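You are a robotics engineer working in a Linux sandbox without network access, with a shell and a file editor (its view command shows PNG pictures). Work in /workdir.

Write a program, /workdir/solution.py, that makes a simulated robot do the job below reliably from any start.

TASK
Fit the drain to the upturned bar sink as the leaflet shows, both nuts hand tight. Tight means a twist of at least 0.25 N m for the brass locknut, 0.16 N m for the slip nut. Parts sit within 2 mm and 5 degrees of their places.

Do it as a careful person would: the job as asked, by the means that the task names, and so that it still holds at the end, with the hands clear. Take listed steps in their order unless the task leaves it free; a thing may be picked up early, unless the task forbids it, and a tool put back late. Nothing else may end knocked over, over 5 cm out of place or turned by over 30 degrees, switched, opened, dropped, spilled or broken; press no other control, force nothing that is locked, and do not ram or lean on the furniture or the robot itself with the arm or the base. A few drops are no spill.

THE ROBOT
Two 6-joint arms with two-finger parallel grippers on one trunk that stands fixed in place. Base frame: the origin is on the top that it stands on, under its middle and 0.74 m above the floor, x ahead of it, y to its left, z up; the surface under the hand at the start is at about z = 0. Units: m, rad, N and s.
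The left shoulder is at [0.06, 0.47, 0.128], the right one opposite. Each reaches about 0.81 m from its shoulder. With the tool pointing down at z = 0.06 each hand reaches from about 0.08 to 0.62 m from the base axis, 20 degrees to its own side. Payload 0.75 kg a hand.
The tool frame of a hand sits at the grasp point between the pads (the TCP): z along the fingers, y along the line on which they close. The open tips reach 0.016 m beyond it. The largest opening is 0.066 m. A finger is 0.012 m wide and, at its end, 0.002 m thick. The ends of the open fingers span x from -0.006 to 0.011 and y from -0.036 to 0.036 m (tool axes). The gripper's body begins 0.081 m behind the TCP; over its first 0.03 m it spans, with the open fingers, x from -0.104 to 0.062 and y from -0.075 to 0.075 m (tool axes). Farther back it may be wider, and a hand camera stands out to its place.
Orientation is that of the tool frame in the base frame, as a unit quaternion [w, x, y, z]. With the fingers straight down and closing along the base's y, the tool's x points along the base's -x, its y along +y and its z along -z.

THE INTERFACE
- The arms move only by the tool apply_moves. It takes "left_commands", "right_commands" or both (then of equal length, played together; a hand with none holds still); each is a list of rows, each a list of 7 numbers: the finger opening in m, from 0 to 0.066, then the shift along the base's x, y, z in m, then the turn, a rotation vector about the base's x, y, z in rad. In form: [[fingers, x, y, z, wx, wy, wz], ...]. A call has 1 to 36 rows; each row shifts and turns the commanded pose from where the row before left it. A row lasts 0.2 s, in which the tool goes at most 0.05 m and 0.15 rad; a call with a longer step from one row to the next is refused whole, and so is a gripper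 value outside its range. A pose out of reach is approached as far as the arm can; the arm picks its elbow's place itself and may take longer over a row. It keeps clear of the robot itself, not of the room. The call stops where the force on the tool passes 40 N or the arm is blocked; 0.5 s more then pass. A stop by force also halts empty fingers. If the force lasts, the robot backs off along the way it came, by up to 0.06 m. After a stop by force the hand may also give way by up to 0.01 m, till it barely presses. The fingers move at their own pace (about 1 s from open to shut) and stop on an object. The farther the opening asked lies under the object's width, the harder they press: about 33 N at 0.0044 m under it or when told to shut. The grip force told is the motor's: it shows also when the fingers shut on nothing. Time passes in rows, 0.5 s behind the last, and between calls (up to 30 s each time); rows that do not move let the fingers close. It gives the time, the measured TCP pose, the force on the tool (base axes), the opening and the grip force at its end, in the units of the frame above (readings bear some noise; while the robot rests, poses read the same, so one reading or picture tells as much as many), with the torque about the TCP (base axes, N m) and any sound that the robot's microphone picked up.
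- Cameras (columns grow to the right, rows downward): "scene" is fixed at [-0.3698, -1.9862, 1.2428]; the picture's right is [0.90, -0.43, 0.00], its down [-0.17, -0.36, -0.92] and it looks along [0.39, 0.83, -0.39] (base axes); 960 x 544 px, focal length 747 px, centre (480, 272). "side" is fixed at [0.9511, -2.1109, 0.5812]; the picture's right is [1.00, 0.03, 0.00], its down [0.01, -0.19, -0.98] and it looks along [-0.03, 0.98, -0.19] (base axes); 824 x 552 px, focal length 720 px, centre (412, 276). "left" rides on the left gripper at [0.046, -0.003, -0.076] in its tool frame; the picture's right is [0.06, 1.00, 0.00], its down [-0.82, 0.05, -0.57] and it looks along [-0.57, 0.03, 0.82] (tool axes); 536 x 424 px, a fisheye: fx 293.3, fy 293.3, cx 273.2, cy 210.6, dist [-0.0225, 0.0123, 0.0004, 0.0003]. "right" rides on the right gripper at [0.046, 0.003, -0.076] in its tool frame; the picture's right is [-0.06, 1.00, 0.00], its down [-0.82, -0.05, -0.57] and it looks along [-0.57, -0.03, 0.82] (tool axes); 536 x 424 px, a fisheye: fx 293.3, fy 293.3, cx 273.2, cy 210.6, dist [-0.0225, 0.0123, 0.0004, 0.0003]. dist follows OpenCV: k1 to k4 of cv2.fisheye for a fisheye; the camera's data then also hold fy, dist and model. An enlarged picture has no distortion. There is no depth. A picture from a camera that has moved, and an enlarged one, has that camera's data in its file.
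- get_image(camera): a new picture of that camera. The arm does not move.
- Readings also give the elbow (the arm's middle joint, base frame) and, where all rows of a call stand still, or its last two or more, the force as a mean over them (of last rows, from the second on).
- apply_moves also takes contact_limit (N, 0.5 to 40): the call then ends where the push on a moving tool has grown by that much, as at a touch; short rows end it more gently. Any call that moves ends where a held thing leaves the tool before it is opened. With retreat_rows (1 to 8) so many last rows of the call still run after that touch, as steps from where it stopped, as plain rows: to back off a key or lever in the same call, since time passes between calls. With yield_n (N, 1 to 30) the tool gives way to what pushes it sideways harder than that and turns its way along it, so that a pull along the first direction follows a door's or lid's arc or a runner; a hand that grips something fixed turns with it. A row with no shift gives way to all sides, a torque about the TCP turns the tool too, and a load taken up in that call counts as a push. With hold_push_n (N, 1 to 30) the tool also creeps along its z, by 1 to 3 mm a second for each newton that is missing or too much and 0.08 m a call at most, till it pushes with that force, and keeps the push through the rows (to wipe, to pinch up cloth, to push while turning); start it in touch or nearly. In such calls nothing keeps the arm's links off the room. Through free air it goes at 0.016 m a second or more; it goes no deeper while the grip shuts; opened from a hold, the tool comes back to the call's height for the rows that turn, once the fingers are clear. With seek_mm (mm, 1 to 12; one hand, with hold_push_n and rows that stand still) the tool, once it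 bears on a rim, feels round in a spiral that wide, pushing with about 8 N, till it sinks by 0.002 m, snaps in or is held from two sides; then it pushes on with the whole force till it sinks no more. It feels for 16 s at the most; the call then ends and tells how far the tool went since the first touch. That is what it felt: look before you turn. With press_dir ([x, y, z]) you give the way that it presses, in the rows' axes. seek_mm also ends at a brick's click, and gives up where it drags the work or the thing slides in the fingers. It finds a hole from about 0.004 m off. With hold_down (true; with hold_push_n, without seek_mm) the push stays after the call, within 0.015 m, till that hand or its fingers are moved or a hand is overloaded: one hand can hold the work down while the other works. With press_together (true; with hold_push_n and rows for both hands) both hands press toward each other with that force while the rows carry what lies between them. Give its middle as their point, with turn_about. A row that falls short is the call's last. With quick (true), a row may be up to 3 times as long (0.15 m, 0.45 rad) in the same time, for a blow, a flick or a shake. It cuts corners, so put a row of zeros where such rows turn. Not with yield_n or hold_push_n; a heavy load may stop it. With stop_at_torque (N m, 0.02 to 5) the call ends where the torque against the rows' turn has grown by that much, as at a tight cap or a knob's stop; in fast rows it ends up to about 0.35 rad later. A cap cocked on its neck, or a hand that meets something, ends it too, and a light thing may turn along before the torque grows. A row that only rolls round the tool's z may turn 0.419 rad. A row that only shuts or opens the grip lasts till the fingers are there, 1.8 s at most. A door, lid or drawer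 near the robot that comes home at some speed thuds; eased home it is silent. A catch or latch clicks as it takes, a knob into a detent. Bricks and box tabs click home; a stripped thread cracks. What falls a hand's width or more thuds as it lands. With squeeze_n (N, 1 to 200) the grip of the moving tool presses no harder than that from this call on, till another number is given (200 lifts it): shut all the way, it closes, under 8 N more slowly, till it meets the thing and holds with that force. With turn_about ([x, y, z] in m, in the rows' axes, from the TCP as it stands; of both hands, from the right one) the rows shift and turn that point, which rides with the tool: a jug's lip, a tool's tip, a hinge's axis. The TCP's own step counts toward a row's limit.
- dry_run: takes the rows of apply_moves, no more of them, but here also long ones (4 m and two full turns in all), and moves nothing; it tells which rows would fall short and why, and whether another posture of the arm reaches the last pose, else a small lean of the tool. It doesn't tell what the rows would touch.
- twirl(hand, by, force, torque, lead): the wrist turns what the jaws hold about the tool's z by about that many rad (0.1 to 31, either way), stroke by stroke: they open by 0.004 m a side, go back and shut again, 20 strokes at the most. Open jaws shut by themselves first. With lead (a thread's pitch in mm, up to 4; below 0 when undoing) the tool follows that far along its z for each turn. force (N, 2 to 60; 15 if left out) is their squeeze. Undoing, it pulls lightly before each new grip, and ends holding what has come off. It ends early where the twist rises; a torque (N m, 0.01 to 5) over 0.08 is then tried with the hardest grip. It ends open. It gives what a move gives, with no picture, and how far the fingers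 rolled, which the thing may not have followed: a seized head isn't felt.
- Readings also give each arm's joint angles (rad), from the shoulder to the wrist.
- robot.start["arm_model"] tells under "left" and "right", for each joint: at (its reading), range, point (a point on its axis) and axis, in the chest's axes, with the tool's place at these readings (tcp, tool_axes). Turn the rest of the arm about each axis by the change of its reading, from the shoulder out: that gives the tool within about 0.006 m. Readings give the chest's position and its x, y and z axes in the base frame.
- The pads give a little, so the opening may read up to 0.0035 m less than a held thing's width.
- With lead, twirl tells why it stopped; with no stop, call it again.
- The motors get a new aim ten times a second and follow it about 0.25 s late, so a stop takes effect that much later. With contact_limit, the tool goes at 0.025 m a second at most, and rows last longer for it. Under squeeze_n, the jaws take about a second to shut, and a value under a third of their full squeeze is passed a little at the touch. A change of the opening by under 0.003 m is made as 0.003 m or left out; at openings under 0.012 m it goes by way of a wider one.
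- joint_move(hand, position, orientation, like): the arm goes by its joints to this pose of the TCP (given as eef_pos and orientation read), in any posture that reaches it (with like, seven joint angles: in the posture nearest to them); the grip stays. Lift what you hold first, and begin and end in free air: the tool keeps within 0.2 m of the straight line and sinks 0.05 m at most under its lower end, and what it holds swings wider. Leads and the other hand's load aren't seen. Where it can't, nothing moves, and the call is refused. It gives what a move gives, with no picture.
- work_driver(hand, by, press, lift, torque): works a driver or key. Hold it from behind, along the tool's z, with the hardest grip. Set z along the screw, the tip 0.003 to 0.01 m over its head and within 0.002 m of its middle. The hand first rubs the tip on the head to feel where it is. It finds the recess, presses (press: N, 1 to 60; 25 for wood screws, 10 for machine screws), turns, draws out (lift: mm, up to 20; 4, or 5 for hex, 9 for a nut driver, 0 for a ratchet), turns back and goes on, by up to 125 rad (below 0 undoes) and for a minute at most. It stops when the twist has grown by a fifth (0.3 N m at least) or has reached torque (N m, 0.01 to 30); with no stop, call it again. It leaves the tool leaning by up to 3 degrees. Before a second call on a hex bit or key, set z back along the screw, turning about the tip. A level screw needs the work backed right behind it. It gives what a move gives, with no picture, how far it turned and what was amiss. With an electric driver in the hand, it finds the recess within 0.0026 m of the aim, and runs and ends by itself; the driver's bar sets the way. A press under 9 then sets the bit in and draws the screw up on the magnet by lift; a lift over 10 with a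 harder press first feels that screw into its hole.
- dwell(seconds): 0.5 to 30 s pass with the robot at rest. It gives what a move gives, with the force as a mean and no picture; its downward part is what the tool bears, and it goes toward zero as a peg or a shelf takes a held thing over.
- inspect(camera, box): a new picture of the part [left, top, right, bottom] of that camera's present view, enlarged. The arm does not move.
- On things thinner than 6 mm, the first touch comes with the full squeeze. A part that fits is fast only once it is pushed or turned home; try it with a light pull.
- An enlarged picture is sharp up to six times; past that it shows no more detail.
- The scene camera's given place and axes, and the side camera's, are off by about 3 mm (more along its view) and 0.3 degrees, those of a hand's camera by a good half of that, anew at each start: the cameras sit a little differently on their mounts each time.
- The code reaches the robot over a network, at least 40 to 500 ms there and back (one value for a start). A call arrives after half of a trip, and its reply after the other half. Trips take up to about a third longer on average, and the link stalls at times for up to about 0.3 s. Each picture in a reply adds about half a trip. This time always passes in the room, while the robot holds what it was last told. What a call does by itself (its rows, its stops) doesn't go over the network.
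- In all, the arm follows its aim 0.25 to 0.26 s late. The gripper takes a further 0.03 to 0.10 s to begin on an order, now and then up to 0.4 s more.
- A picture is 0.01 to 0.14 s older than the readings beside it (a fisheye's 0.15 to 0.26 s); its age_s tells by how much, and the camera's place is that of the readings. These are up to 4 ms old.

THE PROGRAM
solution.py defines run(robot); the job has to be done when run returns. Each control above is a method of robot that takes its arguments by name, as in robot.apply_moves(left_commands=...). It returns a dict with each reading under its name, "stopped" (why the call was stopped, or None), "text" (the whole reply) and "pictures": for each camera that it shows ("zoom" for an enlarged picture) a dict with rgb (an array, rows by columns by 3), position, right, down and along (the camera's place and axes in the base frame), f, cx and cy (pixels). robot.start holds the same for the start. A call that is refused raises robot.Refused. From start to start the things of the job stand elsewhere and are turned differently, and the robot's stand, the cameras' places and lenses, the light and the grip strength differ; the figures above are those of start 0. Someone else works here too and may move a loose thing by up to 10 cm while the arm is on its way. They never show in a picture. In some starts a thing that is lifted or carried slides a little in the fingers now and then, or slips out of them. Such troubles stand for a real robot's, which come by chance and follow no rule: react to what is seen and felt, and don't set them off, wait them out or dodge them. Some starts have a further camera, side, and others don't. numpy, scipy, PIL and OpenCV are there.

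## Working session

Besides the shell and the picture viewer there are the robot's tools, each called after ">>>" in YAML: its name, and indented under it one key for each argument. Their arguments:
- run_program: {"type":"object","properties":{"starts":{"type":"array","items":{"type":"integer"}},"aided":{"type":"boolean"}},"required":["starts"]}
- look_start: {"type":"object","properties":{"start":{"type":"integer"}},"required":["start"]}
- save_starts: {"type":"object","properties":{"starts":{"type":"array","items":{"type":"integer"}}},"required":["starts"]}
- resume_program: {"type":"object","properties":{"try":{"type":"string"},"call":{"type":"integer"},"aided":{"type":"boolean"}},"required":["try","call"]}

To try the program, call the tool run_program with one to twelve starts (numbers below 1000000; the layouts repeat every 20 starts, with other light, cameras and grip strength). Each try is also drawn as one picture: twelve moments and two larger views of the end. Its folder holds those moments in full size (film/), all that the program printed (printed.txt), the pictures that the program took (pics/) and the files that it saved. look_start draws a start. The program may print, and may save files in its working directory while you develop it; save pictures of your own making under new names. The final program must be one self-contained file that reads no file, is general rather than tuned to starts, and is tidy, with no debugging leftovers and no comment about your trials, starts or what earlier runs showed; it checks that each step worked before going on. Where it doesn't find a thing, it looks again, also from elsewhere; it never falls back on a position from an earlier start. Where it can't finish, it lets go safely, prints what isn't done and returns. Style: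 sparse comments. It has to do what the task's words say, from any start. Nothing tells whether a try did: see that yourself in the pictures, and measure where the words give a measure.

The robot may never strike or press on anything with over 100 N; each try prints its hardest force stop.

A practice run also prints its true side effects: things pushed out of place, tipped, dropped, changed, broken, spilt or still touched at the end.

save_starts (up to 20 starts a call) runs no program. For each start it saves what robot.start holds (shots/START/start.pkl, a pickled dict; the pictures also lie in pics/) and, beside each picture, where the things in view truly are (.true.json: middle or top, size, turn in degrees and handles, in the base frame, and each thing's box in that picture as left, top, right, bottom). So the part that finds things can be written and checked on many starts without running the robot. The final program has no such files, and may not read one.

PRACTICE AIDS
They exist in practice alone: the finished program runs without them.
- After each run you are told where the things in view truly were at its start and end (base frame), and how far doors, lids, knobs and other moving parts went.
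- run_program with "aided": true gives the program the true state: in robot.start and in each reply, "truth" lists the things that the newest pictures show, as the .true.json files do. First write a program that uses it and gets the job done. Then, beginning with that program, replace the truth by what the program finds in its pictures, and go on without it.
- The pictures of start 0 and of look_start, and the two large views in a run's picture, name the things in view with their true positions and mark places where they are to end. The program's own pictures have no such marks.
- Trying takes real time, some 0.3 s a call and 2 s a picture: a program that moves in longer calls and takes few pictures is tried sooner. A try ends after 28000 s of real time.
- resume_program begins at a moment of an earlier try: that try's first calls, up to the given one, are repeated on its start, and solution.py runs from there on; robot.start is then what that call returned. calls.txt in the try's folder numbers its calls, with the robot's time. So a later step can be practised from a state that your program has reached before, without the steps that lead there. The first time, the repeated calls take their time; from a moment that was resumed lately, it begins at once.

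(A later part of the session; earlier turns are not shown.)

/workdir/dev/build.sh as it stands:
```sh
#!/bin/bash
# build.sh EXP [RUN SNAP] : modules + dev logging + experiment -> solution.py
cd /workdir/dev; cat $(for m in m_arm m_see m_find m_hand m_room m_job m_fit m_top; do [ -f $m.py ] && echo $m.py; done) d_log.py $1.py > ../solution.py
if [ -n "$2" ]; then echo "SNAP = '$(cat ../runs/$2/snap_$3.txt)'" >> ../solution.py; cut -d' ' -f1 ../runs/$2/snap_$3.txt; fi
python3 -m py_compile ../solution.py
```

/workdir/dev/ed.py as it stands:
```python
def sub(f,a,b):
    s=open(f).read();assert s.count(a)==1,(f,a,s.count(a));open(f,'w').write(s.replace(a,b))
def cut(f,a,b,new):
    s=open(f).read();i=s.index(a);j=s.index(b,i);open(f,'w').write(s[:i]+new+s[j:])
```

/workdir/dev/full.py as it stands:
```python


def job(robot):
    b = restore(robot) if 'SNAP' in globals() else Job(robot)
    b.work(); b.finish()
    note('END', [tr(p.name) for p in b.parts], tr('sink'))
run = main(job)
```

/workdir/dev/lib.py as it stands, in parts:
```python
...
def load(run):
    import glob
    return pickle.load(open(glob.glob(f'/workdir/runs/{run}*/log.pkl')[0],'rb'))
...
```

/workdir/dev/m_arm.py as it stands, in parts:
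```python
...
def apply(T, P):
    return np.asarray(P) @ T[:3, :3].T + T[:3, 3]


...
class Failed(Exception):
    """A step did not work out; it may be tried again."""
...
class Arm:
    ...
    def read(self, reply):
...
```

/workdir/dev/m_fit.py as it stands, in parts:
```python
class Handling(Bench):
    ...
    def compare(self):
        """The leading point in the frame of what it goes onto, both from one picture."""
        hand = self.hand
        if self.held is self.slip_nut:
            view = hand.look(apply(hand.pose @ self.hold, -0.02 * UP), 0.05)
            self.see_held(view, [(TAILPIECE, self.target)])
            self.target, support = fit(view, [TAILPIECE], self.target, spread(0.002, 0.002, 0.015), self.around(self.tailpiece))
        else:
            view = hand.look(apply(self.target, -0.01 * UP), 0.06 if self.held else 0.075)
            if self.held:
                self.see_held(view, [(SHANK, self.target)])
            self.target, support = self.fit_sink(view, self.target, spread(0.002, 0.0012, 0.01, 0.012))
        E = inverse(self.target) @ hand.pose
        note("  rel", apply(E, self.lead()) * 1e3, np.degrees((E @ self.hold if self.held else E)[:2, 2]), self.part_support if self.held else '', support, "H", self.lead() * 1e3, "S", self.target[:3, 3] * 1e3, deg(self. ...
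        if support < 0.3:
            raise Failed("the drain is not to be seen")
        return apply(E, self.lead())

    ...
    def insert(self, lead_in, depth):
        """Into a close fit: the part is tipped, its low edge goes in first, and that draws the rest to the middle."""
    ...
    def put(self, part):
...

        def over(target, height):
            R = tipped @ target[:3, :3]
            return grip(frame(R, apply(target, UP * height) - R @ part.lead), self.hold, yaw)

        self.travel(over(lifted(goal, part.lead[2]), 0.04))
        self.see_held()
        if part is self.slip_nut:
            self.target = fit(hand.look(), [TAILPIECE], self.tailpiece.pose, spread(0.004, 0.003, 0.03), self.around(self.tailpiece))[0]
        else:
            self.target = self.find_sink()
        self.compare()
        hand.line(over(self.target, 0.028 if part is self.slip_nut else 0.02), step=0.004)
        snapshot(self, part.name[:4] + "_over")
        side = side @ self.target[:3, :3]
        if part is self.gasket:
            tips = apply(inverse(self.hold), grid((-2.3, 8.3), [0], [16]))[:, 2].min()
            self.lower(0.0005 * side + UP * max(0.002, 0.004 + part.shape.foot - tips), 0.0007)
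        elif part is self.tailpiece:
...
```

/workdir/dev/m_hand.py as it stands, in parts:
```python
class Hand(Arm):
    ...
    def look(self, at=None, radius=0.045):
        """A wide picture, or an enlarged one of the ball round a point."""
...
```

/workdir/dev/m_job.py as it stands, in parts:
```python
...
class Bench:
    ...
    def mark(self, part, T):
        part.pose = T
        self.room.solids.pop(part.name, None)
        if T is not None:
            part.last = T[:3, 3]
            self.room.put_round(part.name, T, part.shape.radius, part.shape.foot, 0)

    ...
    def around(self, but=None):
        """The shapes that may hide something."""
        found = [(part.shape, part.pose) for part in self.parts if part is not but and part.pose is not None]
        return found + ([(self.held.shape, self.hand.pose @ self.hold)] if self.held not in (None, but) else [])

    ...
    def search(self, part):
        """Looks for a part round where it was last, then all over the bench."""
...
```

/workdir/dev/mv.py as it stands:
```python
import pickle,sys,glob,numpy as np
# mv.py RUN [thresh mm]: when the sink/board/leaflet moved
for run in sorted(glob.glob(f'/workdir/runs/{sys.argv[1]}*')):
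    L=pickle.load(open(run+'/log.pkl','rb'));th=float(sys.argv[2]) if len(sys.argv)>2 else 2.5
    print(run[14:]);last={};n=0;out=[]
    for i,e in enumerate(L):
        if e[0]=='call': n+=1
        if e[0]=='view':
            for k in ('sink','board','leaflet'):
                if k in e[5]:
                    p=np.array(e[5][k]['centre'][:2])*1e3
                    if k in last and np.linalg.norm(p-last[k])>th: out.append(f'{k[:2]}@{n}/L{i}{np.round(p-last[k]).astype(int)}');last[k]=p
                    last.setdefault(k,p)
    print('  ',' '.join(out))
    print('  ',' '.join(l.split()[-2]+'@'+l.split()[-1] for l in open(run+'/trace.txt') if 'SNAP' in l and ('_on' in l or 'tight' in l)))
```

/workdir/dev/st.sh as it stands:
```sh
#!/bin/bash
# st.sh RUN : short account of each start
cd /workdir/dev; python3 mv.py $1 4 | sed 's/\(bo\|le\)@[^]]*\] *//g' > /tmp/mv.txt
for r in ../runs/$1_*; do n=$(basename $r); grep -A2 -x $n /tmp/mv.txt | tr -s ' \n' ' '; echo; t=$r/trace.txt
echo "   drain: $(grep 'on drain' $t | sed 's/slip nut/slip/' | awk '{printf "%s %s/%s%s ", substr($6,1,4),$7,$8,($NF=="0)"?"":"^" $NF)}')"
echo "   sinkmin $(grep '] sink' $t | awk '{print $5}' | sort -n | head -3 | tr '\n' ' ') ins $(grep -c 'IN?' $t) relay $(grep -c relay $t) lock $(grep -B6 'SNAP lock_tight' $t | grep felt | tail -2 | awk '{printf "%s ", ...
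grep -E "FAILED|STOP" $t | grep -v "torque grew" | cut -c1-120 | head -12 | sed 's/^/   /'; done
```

View /workdir/pics/m.png

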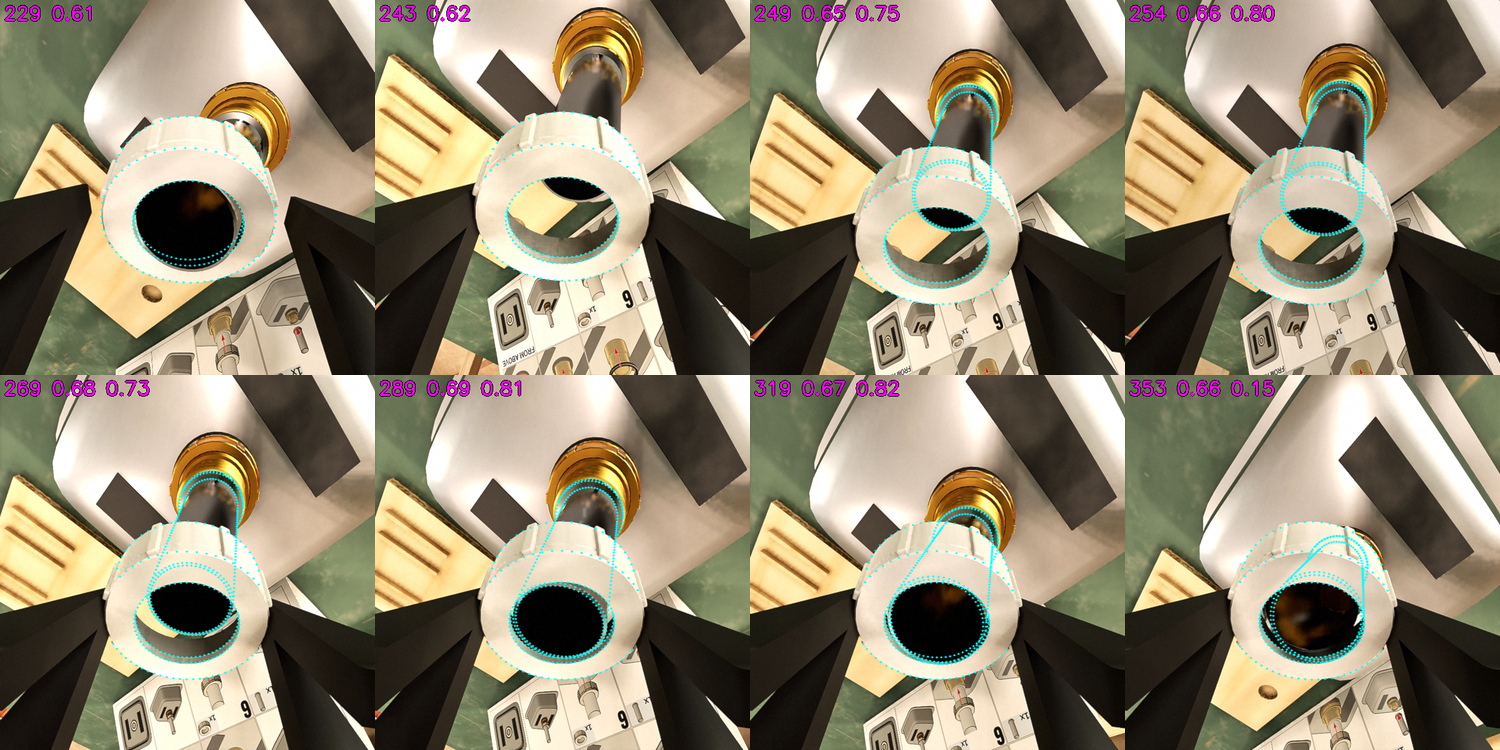

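```bash
cd /workdir/dev; python3 - <<'E'
from ed import *
sub('m_fit.py','''self.around(self.tailpiece))
        else:
            view = hand.look(apply(self.target, -0.01''','''self.around(self.tailpiece))
            if np.linalg.norm((self.target - self.tailpiece.pose)[:2, 3]) > 0.009:
                raise Failed("the tailpiece gives way")
        else:
            view = hand.look(apply(self.target, -0.01''')
sub('m_fit.py','''self.around(self.tailpiece))[0]
        else:''','''self.around(self.tailpiece))[0]
            self.mark(self.tailpiece, self.target)
        else:''')
E
python3 - <<'E'
import re,glob,numpy as np,sys
sys.path.insert(0,'/workdir/dev')
import os;os.chdir('/workdir/dev')
from lib import *
for r in sorted(glob.glob('/workdir/runs/05[789]*')):
    if r.endswith('start14'): continue
    T=open(r+'/trace.txt').read().split('\n')
    i=[k for k,l in enumerate(T) if 'SNAP slip_over' in l][0];j=[k for k,l in enumerate(T) if 'SNAP slip_down' in l][0]
    n=int(re.search(r' L(\d+)',T[i-2])[1]);L=load(r.split('/')[-1]);first=[e for e in L[n:n+3] if e[0]=='fit'][0][5][:3,3]*1e3
    S=np.array([[float(x) for x in re.search(r' S \[([^]]*)\]',l)[1].split()] for l in T[i-1:j] if ' rel ' in l])
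    print(r[-11:],'%.1f'%np.linalg.norm((S-first)[:,:2],axis=1).max(),end='; ')
E
./build.sh full
```

```text
/057_start1 0.8; /057_start2 1.1; /057_start6 2.1; 058_start10 1.6; 058_start11 1.3; 058_start12 2.5; /058_start4 1.0; /058_start8 2.6; /058_start9 0.4; 059_start13 0.6; 059_start15 4.3; 059_start16 2.5; 059_start17 4.1; 059_start18 5.4; 059_start19 5.2; 059_start20 0.8; 059_start23 4.4; 059_start25 5.7; 059_start26 3.0; 059_start27 4.2; 
```

>>> run_program:
  starts: [14,23,34,43,39,38,21,22,24,28,29,30]
  aided: true

```text
start 14: the program ran to its end; ended at 979 s after 701 calls; force stops 0; side effects: none; picture: runs/068_start14/film.png
truly, at the start (base frame, m): drain gasket middle [0.269, -0.072, 0.023], turned -90.0 degrees; friction washer middle [0.269, -0.168, 0.022], turned -90.0 degrees; flanged tailpiece middle [0.442, -0.12, 0.058], turned -90.0 degrees; brass locknut middle [0.387, -0.044, 0.019], turned 153.0 degrees; slip nut middle [0.448, -0.209, 0.022], turned 98.0 degrees; upturned bar sink middle [0.352, 0.14, 0.076], turned -90.0 degrees; drain parts board middle [0.352, -0.12, 0.01], turned -90.0 degrees; sink drain leaflet middle [0.614, -0.15, 0.133], turned -95.0 degrees
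truly, at the end (base frame, m): drain gasket middle [0.351, 0.14, 0.107], turned -48.0 degrees; friction washer middle [0.352, 0.14, 0.111], turned -36.0 degrees; flanged tailpiece middle [0.351, 0.141, 0.197], turned -85.0 degrees; brass locknut middle [0.351, 0.141, 0.119], turned 112.0 degrees; slip nut middle [0.351, 0.141, 0.149], turned -38.0 degrees; upturned bar sink middle [0.351, 0.141, 0.076], turned -90.0 degrees
Trying again: the tailpiece is not to be seen in the fingers.
Trying again: the tailpiece sits badly in the fingers.
Trying again: the tailpiece is not where it was.
Trying again: the tailpiece gives way.
real 1523 cpu 43 pictures 247

start 23: the program ran to its end; ended at 1218 s after 777 calls; force stops 0; side effects: none; picture: runs/068_start23/film.png
truly, at the start (base frame, m): drain gasket middle [0.194, -0.105, 0.023], turned -78.0 degrees; friction washer middle [0.213, -0.199, 0.022], turned -78.0 degrees; flanged tailpiece middle [0.373, -0.116, 0.058], turned -78.0 degrees; brass locknut middle [0.372, -0.044, 0.019], turned 84.0 degrees; slip nut middle [0.314, -0.216, 0.022], turned 168.0 degrees; drain parts board middle [0.285, -0.135, 0.01], turned -78.0 degrees; sink drain leaflet middle [0.546, -0.107, 0.133], turned -91.0 degrees; upturned bar sink middle [0.302, 0.14, 0.076], turned -90.0 degrees; screen panel middle [0.81, 0.37, 0.149], turned -90.0 degrees
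truly, at the end (base frame, m): drain gasket middle [0.294, 0.149, 0.107], turned -71.0 degrees; friction washer middle [0.293, 0.149, 0.111], turned -40.0 degrees; flanged tailpiece middle [0.294, 0.149, 0.197], turned -73.0 degrees; brass locknut middle [0.293, 0.148, 0.119], turned 37.0 degrees; slip nut middle [0.293, 0.148, 0.149], turned 170.0 degrees; upturned bar sink middle [0.293, 0.148, 0.076], turned -93.0 degrees; drain parts board middle [0.283, -0.135, 0.01], turned -78.0 degrees
Trying again: the left arm was stopped in row 5 (left hand): the held thing left the tool; the commanded pose is now the measured one.
Trying again: the slip nut does not go in.
real 1861 cpu 42 pictures 260

start 34: the program ran to its end; ended at 1230 s after 737 calls; force stops 0; side effects: none; picture: runs/068_start34/film.png
truly, at the start (base frame, m): drain gasket middle [0.269, -0.072, 0.023], turned -90.0 degrees; friction washer middle [0.269, -0.168, 0.022], turned -90.0 degrees; flanged tailpiece middle [0.442, -0.12, 0.058], turned -90.0 degrees; brass locknut middle [0.387, -0.044, 0.019], turned 153.0 degrees; slip nut middle [0.448, -0.209, 0.022], turned 98.0 degrees; upturned bar sink middle [0.352, 0.14, 0.076], turned -90.0 degrees; drain parts board middle [0.352, -0.12, 0.01], turned -90.0 degrees; sink drain leaflet middle [0.614, -0.15, 0.133], turned -95.0 degrees
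truly, at the end (base frame, m): drain gasket middle [0.351, 0.141, 0.107], turned -47.0 degrees; friction washer middle [0.351, 0.142, 0.111], turned -46.0 degrees; flanged tailpiece middle [0.351, 0.142, 0.197], turned -99.0 degrees; brass locknut middle [0.351, 0.141, 0.119], turned 80.0 degrees; slip nut middle [0.351, 0.141, 0.149], turned -1.0 degrees; upturned bar sink middle [0.351, 0.141, 0.076], turned -90.0 degrees
Trying again: the left arm was stopped in row 6 (left hand): the held thing left the tool; the commanded pose is now the measured one.
real 1729 cpu 45 pictures 260

start 43: the program ran to its end; ended at 908 s after 617 calls; force stops 0; side effects: none; picture: runs/068_start43/film.png
truly, at the start (base frame, m): drain gasket middle [0.194, -0.105, 0.023], turned -78.0 degrees; friction washer middle [0.213, -0.199, 0.022], turned -78.0 degrees; flanged tailpiece middle [0.373, -0.116, 0.058], turned -78.0 degrees; brass locknut middle [0.372, -0.044, 0.019], turned 84.0 degrees; slip nut middle [0.314, -0.216, 0.022], turned 168.0 degrees; upturned bar sink middle [0.302, 0.14, 0.076], turned -90.0 degrees; drain parts board middle [0.285, -0.135, 0.01], turned -78.0 degrees; sink drain leaflet middle [0.546, -0.107, 0.133], turned -91.0 degrees
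truly, at the end (base frame, m): drain gasket middle [0.299, 0.144, 0.107], turned -52.0 degrees; friction washer middle [0.298, 0.144, 0.111], turned -37.0 degrees; flanged tailpiece middle [0.299, 0.145, 0.197], turned -72.0 degrees; brass locknut middle [0.299, 0.144, 0.119], turned 76.0 degrees; slip nut middle [0.299, 0.144, 0.149], turned 168.0 degrees; upturned bar sink middle [0.299, 0.144, 0.076], turned -90.0 degrees; drain parts board middle [0.285, -0.135, 0.01], turned -78.0 degrees
real 1423 cpu 35 pictures 218

start 39: the program ran to its end; ended at 1161 s after 700 calls; force stops 0; side effects: none; picture: runs/068_start39/film.png
truly, at the start (base frame, m): drain gasket middle [0.207, -0.062, 0.023], turned -94.0 degrees; friction washer middle [0.201, -0.158, 0.022], turned -94.0 degrees; flanged tailpiece middle [0.377, -0.121, 0.058], turned -94.0 degrees; brass locknut middle [0.406, -0.19, 0.019], turned 79.0 degrees; slip nut middle [0.403, -0.06, 0.022], turned 91.0 degrees; upturned bar sink middle [0.302, 0.14, 0.076], turned -90.0 degrees; drain parts board middle [0.287, -0.116, 0.01], turned -94.0 degrees; sink drain leaflet middle [0.581, -0.198, 0.133], turned -91.0 degrees
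truly, at the end (base frame, m): drain gasket middle [0.299, 0.143, 0.107], turned -43.0 degrees; friction washer middle [0.3, 0.143, 0.111], turned -42.0 degrees; flanged tailpiece middle [0.3, 0.143, 0.197], turned -85.0 degrees; brass locknut middle [0.3, 0.142, 0.119], turned 84.0 degrees; slip nut middle [0.3, 0.142, 0.149], turned 63.0 degrees; upturned bar sink middle [0.3, 0.142, 0.076], turned -90.0 degrees; sink drain leaflet middle [0.581, -0.198, 0.133], turned -91.0 degrees
real 1660 cpu 40 pictures 269

start 38: the program ran to its end; ended at 926 s after 627 calls; force stops 0; side effects: none; picture: runs/068_start38/film.png
truly, at the start (base frame, m): drain gasket middle [0.213, -0.058, 0.023], turned -92.0 degrees; friction washer middle [0.21, -0.153, 0.022], turned -92.0 degrees; flanged tailpiece middle [0.384, -0.112, 0.058], turned -92.0 degrees; brass locknut middle [0.311, -0.061, 0.019], turned -92.0 degrees; slip nut middle [0.418, -0.044, 0.022], turned -122.0 degrees; upturned bar sink middle [0.302, 0.14, 0.076], turned -90.0 degrees; drain parts board middle [0.294, -0.108, 0.01], turned -92.0 degrees; sink drain leaflet middle [0.572, -0.15, 0.133], turned -90.0 degrees
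truly, at the end (base frame, m): drain gasket middle [0.3, 0.143, 0.107], turned -38.0 degrees; friction washer middle [0.3, 0.143, 0.111], turned -39.0 degrees; flanged tailpiece middle [0.3, 0.142, 0.197], turned -94.0 degrees; brass locknut middle [0.3, 0.142, 0.119], turned -73.0 degrees; slip nut middle [0.3, 0.142, 0.149], turned -65.0 degrees; upturned bar sink middle [0.3, 0.142, 0.076], turned -90.0 degrees
real 1438 cpu 36 pictures 226

start 21: the program ran to its end; ended at 1010 s after 590 calls; force stops 0; side effects: none; picture: runs/068_start21/film.png
truly, at the start (base frame, m): drain gasket middle [0.107, -0.115, 0.023], turned -91.0 degrees; friction washer middle [0.105, -0.211, 0.022], turned -91.0 degrees; flanged tailpiece middle [0.279, -0.166, 0.058], turned -91.0 degrees; brass locknut middle [0.289, -0.098, 0.019], turned 178.0 degrees; slip nut middle [0.181, -0.236, 0.022], turned -80.0 degrees; sink drain leaflet middle [0.469, -0.214, 0.133], turned -91.0 degrees; drain parts board middle [0.189, -0.164, 0.01], turned -91.0 degrees; screen panel middle [0.71, 0.32, 0.149], turned -90.0 degrees
truly, at the end (base frame, m): drain gasket middle [0.201, 0.092, 0.107], turned -107.0 degrees; friction washer middle [0.201, 0.091, 0.111], turned -35.0 degrees; flanged tailpiece middle [0.202, 0.092, 0.197], turned -60.0 degrees; brass locknut middle [0.202, 0.091, 0.119], turned 152.0 degrees; slip nut middle [0.202, 0.091, 0.149], turned -24.0 degrees; sink drain leaflet middle [0.469, -0.214, 0.133], turned -91.0 degrees; drain parts board middle [0.189, -0.165, 0.01], turned -91.0 degrees
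real 1559 cpu 34 pictures 213

start 22: the program ran to its end; ended at 948 s after 671 calls; force stops 0; side effects: none; picture: runs/068_start22/film.png
truly, at the start (base frame, m): drain gasket middle [0.117, -0.133, 0.023], turned -86.0 degrees; friction washer middle [0.123, -0.228, 0.022], turned -86.0 degrees; flanged tailpiece middle [0.293, -0.17, 0.058], turned -86.0 degrees; brass locknut middle [0.322, -0.098, 0.019], turned -96.0 degrees; slip nut middle [0.265, -0.25, 0.022], turned 81.0 degrees; sink drain leaflet middle [0.472, -0.2, 0.133], turned -90.0 degrees; screen panel middle [0.71, 0.32, 0.149], turned -90.0 degrees; drain parts board middle [0.203, -0.175, 0.01], turned -86.0 degrees
truly, at the end (base frame, m): drain gasket middle [0.202, 0.093, 0.107], turned -104.0 degrees; friction washer middle [0.201, 0.095, 0.111], turned -40.0 degrees; flanged tailpiece middle [0.201, 0.094, 0.197], turned -54.0 degrees; brass locknut middle [0.201, 0.094, 0.119], turned -143.0 degrees; slip nut middle [0.201, 0.094, 0.149], turned 65.0 degrees; sink drain leaflet middle [0.472, -0.2, 0.133], turned -90.0 degrees; drain parts board middle [0.203, -0.176, 0.01], turned -87.0 degrees
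real 1499 cpu 41 pictures 254

start 24: the program ran to its end; ended at 1132 s after 659 calls; force stops 0; side effects: none; picture: runs/068_start24/film.png
truly, at the start (base frame, m): drain gasket middle [0.172, -0.156, 0.023], turned -92.0 degrees; friction washer middle [0.169, -0.252, 0.022], turned -92.0 degrees; flanged tailpiece middle [0.344, -0.21, 0.058], turned -92.0 degrees; brass locknut middle [0.25, -0.193, 0.019], turned -102.0 degrees; slip nut middle [0.325, -0.282, 0.022], turned -61.0 degrees; drain parts board middle [0.254, -0.207, 0.01], turned -92.0 degrees; sink drain leaflet middle [0.505, -0.14, 0.133], turned -91.0 degrees
truly, at the end (base frame, m): drain gasket middle [0.251, 0.042, 0.107], turned -99.0 degrees; friction washer middle [0.251, 0.042, 0.111], turned -39.0 degrees; flanged tailpiece middle [0.251, 0.042, 0.197], turned -67.0 degrees; brass locknut middle [0.251, 0.041, 0.119], turned -74.0 degrees; slip nut middle [0.251, 0.041, 0.149], turned -7.0 degrees; drain parts board middle [0.254, -0.208, 0.01], turned -92.0 degrees; sink drain leaflet middle [0.505, -0.14, 0.133], turned -91.0 degrees
real 1687 cpu 38 pictures 252

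start 28: the program ran to its end; ended at 806 s after 577 calls; force stops 0; side effects: none; picture: runs/068_start28/film.png
truly, at the start (base frame, m): drain gasket middle [0.17, -0.113, 0.023], turned -92.0 degrees; friction washer middle [0.166, -0.209, 0.022], turned -92.0 degrees; flanged tailpiece middle [0.341, -0.169, 0.058], turned -92.0 degrees; brass locknut middle [0.37, -0.261, 0.015], turned -15.0 degrees; slip nut middle [0.37, -0.095, 0.022], turned 117.0 degrees; sink drain leaflet middle [0.522, -0.2, 0.133], turned -90.0 degrees; drain parts board middle [0.251, -0.165, 0.01], turned -92.0 degrees; screen panel middle [0.76, 0.32, 0.149], turned -90.0 degrees
truly, at the end (base frame, m): drain gasket middle [0.253, 0.09, 0.107], turned -61.0 degrees; friction washer middle [0.252, 0.089, 0.111], turned -43.0 degrees; flanged tailpiece middle [0.252, 0.09, 0.197], turned -70.0 degrees; brass locknut middle [0.252, 0.09, 0.119], turned 53.0 degrees; slip nut middle [0.252, 0.09, 0.149], turned 167.0 degrees; sink drain leaflet middle [0.522, -0.2, 0.133], turned -90.0 degrees; drain parts board middle [0.251, -0.166, 0.01], turned -93.0 degrees; upturned bar sink middle [0.252, 0.09, 0.076], turned -90.0 degrees
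real 1304 cpu 34 pictures 212

start 29: the program ran to its end; ended at 951 s after 598 calls; force stops 0; side effects: none; picture: runs/068_start29/film.png
truly, at the start (base frame, m): drain gasket middle [0.183, -0.079, 0.023], turned -88.0 degrees; friction washer middle [0.185, -0.175, 0.022], turned -88.0 degrees; flanged tailpiece middle [0.357, -0.122, 0.058], turned -88.0 degrees; brass locknut middle [0.271, -0.05, 0.019], turned 171.0 degrees; slip nut middle [0.288, -0.196, 0.022], turned -174.0 degrees; upturned bar sink middle [0.252, 0.14, 0.076], turned -90.0 degrees; drain parts board middle [0.267, -0.125, 0.01], turned -88.0 degrees; sink drain leaflet middle [0.531, -0.111, 0.133], turned -90.0 degrees
truly, at the end (base frame, m): drain gasket middle [0.25, 0.144, 0.107], turned -64.0 degrees; friction washer middle [0.249, 0.145, 0.111], turned -32.0 degrees; flanged tailpiece middle [0.25, 0.144, 0.197], turned -83.0 degrees; brass locknut middle [0.249, 0.144, 0.119], turned -172.0 degrees; slip nut middle [0.249, 0.144, 0.149], turned 162.0 degrees; upturned bar sink middle [0.249, 0.144, 0.076], turned -90.0 degrees; drain parts board middle [0.267, -0.125, 0.01], turned -88.0 degrees
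real 1497 cpu 34 pictures 208

start 30: the program ran to its end; ended at 1165 s after 674 calls; force stops 0; side effects: none; picture: runs/068_start30/film.png
truly, at the start (base frame, m): drain gasket middle [0.269, -0.122, 0.023], turned -90.0 degrees; friction washer middle [0.269, -0.218, 0.022], turned -90.0 degrees; flanged tailpiece middle [0.442, -0.17, 0.058], turned -90.0 degrees; brass locknut middle [0.367, -0.122, 0.019], turned -90.0 degrees; slip nut middle [0.451, -0.244, 0.022], turned 120.0 degrees; upturned bar sink middle [0.352, 0.09, 0.076], turned -90.0 degrees; drain parts board middle [0.352, -0.17, 0.01], turned -90.0 degrees; sink drain leaflet middle [0.622, -0.17, 0.133], turned -87.0 degrees
truly, at the end (base frame, m): drain gasket middle [0.347, 0.093, 0.107], turned -46.0 degrees; friction washer middle [0.347, 0.095, 0.111], turned -42.0 degrees; flanged tailpiece middle [0.347, 0.095, 0.197], turned -45.0 degrees; brass locknut middle [0.347, 0.094, 0.119], turned -62.0 degrees; slip nut middle [0.347, 0.094, 0.149], turned 36.0 degrees; drain parts board middle [0.351, -0.171, 0.01], turned -90.0 degrees
real 1688 cpu 39 pictures 246
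```

```bash
cd /workdir/dev; ./st.sh 068 2>&1 | cut -c1-240
```

```text
068_start14 gask_on@80 wash_on@151 lock_on@218 lock_tight@308 tail_on@393 slip_on@513 slip_tight@700 
   drain: gask 0.68/0.99 wash 0.60/0.99 lock 0.76/0.71 tail 0.67/0.99 slip 0.46/0.12 slip 0.76/0.78 
   sinkmin 0.59 0.61 0.61  ins 2 relay 4 lock 0.45 0.51  slip 0.52 0.62  fric [0.4 0.6 0.6 0.8 0.7 0.6] [0.4 0.7 0.4 0.8 0.7 0.4]
   [329 L659 471s] FAILED the tailpiece is not to be seen in the fingers
   [330 L660 473s] FAILED the tailpiece sits badly in the fingers
   [340 L674 493s] FAILED the tailpiece is not where it was
   [475 L964 645s] FAILED the tailpiece gives way
068_start21 gask_on@76 wash_on@119 lock_on@166 lock_tight@268 tail_on@324 slip_on@384 slip_tight@589 
   drain: gask 0.46/1.00 wash 0.58/1.00 lock 0.75/0.68 tail 0.64/0.99 slip 0.71/0.56 
   sinkmin 0.64 0.66 0.67  ins 2 relay 0 lock 0.33 0.53  slip 0.39 0.69  fric [0.4 0.5 0.6 0.8 0.7 0.9] [0.8 0.6 0.5 0.8 0.7 1. ]
068_start22 si@660/L1334[-1 4] gask_on@121 wash_on@166 lock_on@209 lock_tight@311 tail_on@376 slip_on@440 slip_tight@669 
   drain: gask 0.74/0.77^20) gask 0.49/0.94 wash 0.60/1.00 lock 0.75/0.68 tail 0.79/0.98 slip 0.70/0.52 
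   sinkmin 0.64 0.65 0.71  ins 4 relay 1 lock 0.48 0.66  slip 0.28 0.83  fric [0.4 0.6 0.6 0.8 0.7 0.5] [0.6 0.6 0.6 0.8 0.7 0.8]
068_start23 si@763/L1449[-5 6] si@775/L1467[-4 2] gask_on@80 wash_on@124 lock_on@226 lock_tight@380 tail_on@433 slip_on@540 slip_tight@776 
   drain: gask 0.65/0.99 wash 0.63/1.00 lock 0.63/0.67 tail 0.51/0.99 slip 0.61/0.31 
   sinkmin 0.56 0.60 0.63  ins 3 relay 2 lock 0.49 0.58  slip 0.32 0.61  fric [0.5 0.6 0.6 0.8 0.7 1. ] [0.4 0.6 0.5 0.8 0.7 1. ]
   [143 L338 197s] STOP stopped in row 5 (left hand): the held thing left the tool; the commanded pose is now the measured 
   [143 L338 197s] FAILED the left arm was stopped in row 5 (left hand): the held thing left the tool; the commanded pose i
   [508 L1007 750s] FAILED the slip nut does not go in
068_start24 gask_on@129 wash_on@174 lock_on@224 lock_tight@328 tail_on@381 slip_on@437 slip_tight@658 
   drain: gask 0.59/0.76^22) gask 0.60/0.98 wash 0.46/1.00 lock 0.80/0.64 tail 0.66/0.94 slip 0.64/0.42 
   sinkmin 0.61 0.64 0.65  ins 2 relay 0 lock 0.46 0.66  slip 0.37 0.76  fric [0.5 0.6 0.6 0.8 0.7 0.4] [0.5 0.7 0.7 0.8 0.7 1. ]
068_start28 gask_on@87 wash_on@134 lock_on@177 lock_tight@271 tail_on@320 slip_on@366 slip_tight@576 
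   drain: gask 0.67/0.98 wash 0.62/1.00 lock 0.76/0.61 tail 0.64/0.99 slip 0.76/0.43 
   sinkmin 0.59 0.64 0.65  ins 2 relay 0 lock 0.14 0.52  slip 0.44 0.66  fric [0.5 0.6 0.5 0.8 0.7 1. ] [0.8 0.8 0.8 0.5 0.7 1. ]
068_start29 si@499/L1024[-3 3] gask_on@81 wash_on@128 lock_on@175 lock_tight@261 tail_on@317 slip_on@391 slip_tight@597 
   drain: gask 0.65/0.98 wash 0.69/1.00 lock 0.80/0.61 tail 0.61/0.98 slip 0.63/0.42 
   sinkmin 0.62 0.64 0.67  ins 2 relay 1 lock 0.36 0.60  slip 0.51 0.74  fric [0.5 0.6 0.5 0.8 0.7 0.6] [0.6 0.6 0.4 0.8 0.7 0.7]
068_start30 si@259/L560[-3 3] gask_on@84 wash_on@132 lock_on@183 lock_tight@300 tail_on@353 slip_on@430 slip_tight@673 
   drain: gask 0.68/0.99 wash 0.59/1.00 lock 0.85/0.47 tail 0.72/0.99 slip 0.65/0.26 
   sinkmin 0.59 0.62 0.70  ins 2 relay 1 lock 0.45 0.55  slip 0.59  fric [0.8 0.6 0.4 0.6 0.7 1. ] [0.6 0.5 0.4 0.8 0.7 0.4]
068_start34 gask_on@85 wash_on@154 lock_on@243 lock_tight@351 tail_on@440 slip_on@518 slip_tight@736 
   drain: gask 0.67/0.96 wash 0.59/0.99 lock 0.71/0.56 tail 0.58/1.00 slip 0.66/0.41 
   sinkmin 0.59 0.64 0.68  ins 2 relay 4 lock 0.23 0.55  slip 0.25 0.72  fric [0.4 0.5 0.4 0.8 0.7 0.4] [0.4 0.7 0.4 0.8 0.7 0.4]
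   [194 L407 288s] STOP stopped in row 6 (left hand): the held thing left the tool; the commanded pose is now the measured 
   [194 L407 288s] FAILED the left arm was stopped in row 6 (left hand): the held thing left the tool; the commanded pose i
068_start38 gask_on@79 wash_on@126 lock_on@168 lock_tight@292 tail_on@341 slip_on@425 slip_tight@626 
   drain: gask 0.57/0.99 wash 0.58/1.00 lock 0.73/0.64 tail 0.64/1.00 slip 0.58/0.28 
   sinkmin 0.63 0.64 0.71  ins 2 relay 1 lock 0.45 0.61  slip 0.33 0.71  fric [0.6 0.7 0.7 0.8 0.4 1. ] [0.4 0.6 0.4 0.8 0.7 0.4]
068_start39 gask_on@199 wash_on@252 lock_on@322 lock_tight@412 tail_on@466 slip_on@513 slip_tight@699 
   drain: gask 0.62/0.79^19) gask 0.60/0.78^20) gask 0.58/0.73^20) gask 0.57/0.99 wash 0.60/1.00 lock 0.74/0.25 tail 0.77/0.99 slip 0.69/0.45 
   sinkmin 0.68 0.71 0.71  ins 2 relay 1 lock 0.47 0.71  slip 0.43 0.79  fric [0.8 0.6 0.8 0.8 0.5 0.5] [0.7 0.8 0.9 0.8 0.4 1. ]
068_start43 si@259/L541[-3 3] gask_on@80 wash_on@122 lock_on@164 lock_tight@260 tail_on@311 slip_on@387 slip_tight@616 
   drain: gask 0.56/0.98 wash 0.76/1.00 lock 0.79/0.53 tail 0.64/0.99 slip 0.65/0.24 
   sinkmin 0.63 0.65 0.66  ins 2 relay 1 lock 0.49 0.51  slip 0.55 0.76  fric [0.5 0.6 0.5 0.8 0.7 0.4] [0.7 0.5 0.4 0.8 0.7 1. ]
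```

```bash
cd /workdir/dev; ls; wc -l m_*.py d_log.py full.py; cat build.sh
```

```text
a1.py
a2.py
a3.py
a4.py
a5.py
a6.py
bak
bak2
base0.py
build.sh
c1.py
c2.py
cal.py
cam0.py
d_log.py
data.py
e1.py
e10.py
e11.py
e12.py
e13.py
e14.py
e15.py
e16.py
e17.py
e18.py
e19.py
e2.py
e20.py
e21.py
e22.py
e23.py
e24.py
e25.py
e26.py
e27.py
e28.py
e29.py
e3.py
e30.py
e31.py
e32.py
e33.py
e34.py
e4.py
e5.py
e6.py
e7.py
e8.py
e9.py
ed.py
f1.py
fp.py
full.py
g1.py
g2.py
g3.py
gh.py
gv.py
ins.py
jd.py
jt.py
k1.py
k2.py
k3.py
k4.py
k5.py
lay.py
lib.py
m_arm.py
m_find.py
m_fit.py
m_hand.py
m_job.py
m_room.py
m_see.py
m_top.py
mv.py
nh.py
old
plot.py
rt.py
s1.py
s2.py
s3.py
s4.py
sc.py
sf.py
slide.py
sp.py
st.sh
sv.py
t1.py
t2.py
t3.py
x_job.py
  286 m_arm.py
   50 m_find.py
  245 m_fit.py
   30 m_hand.py
  284 m_job.py
   85 m_room.py
  254 m_see.py
  252 m_top.py
   74 d_log.py
    7 full.py
 1567 total
#!/bin/bash
# build.sh EXP [RUN SNAP] : modules + dev logging + experiment -> solution.py
cd /workdir/dev; cat $(for m in m_arm m_see m_find m_hand m_room m_job m_fit m_top; do [ -f $m.py ] && echo $m.py; done) d_log.py $1.py > ../solution.py
if [ -n "$2" ]; then echo "SNAP = '$(cat ../runs/$2/snap_$3.txt)'" >> ../solution.py; cut -d' ' -f1 ../runs/$2/snap_$3.txt; fi
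python3 -m py_compile ../solution.py
```

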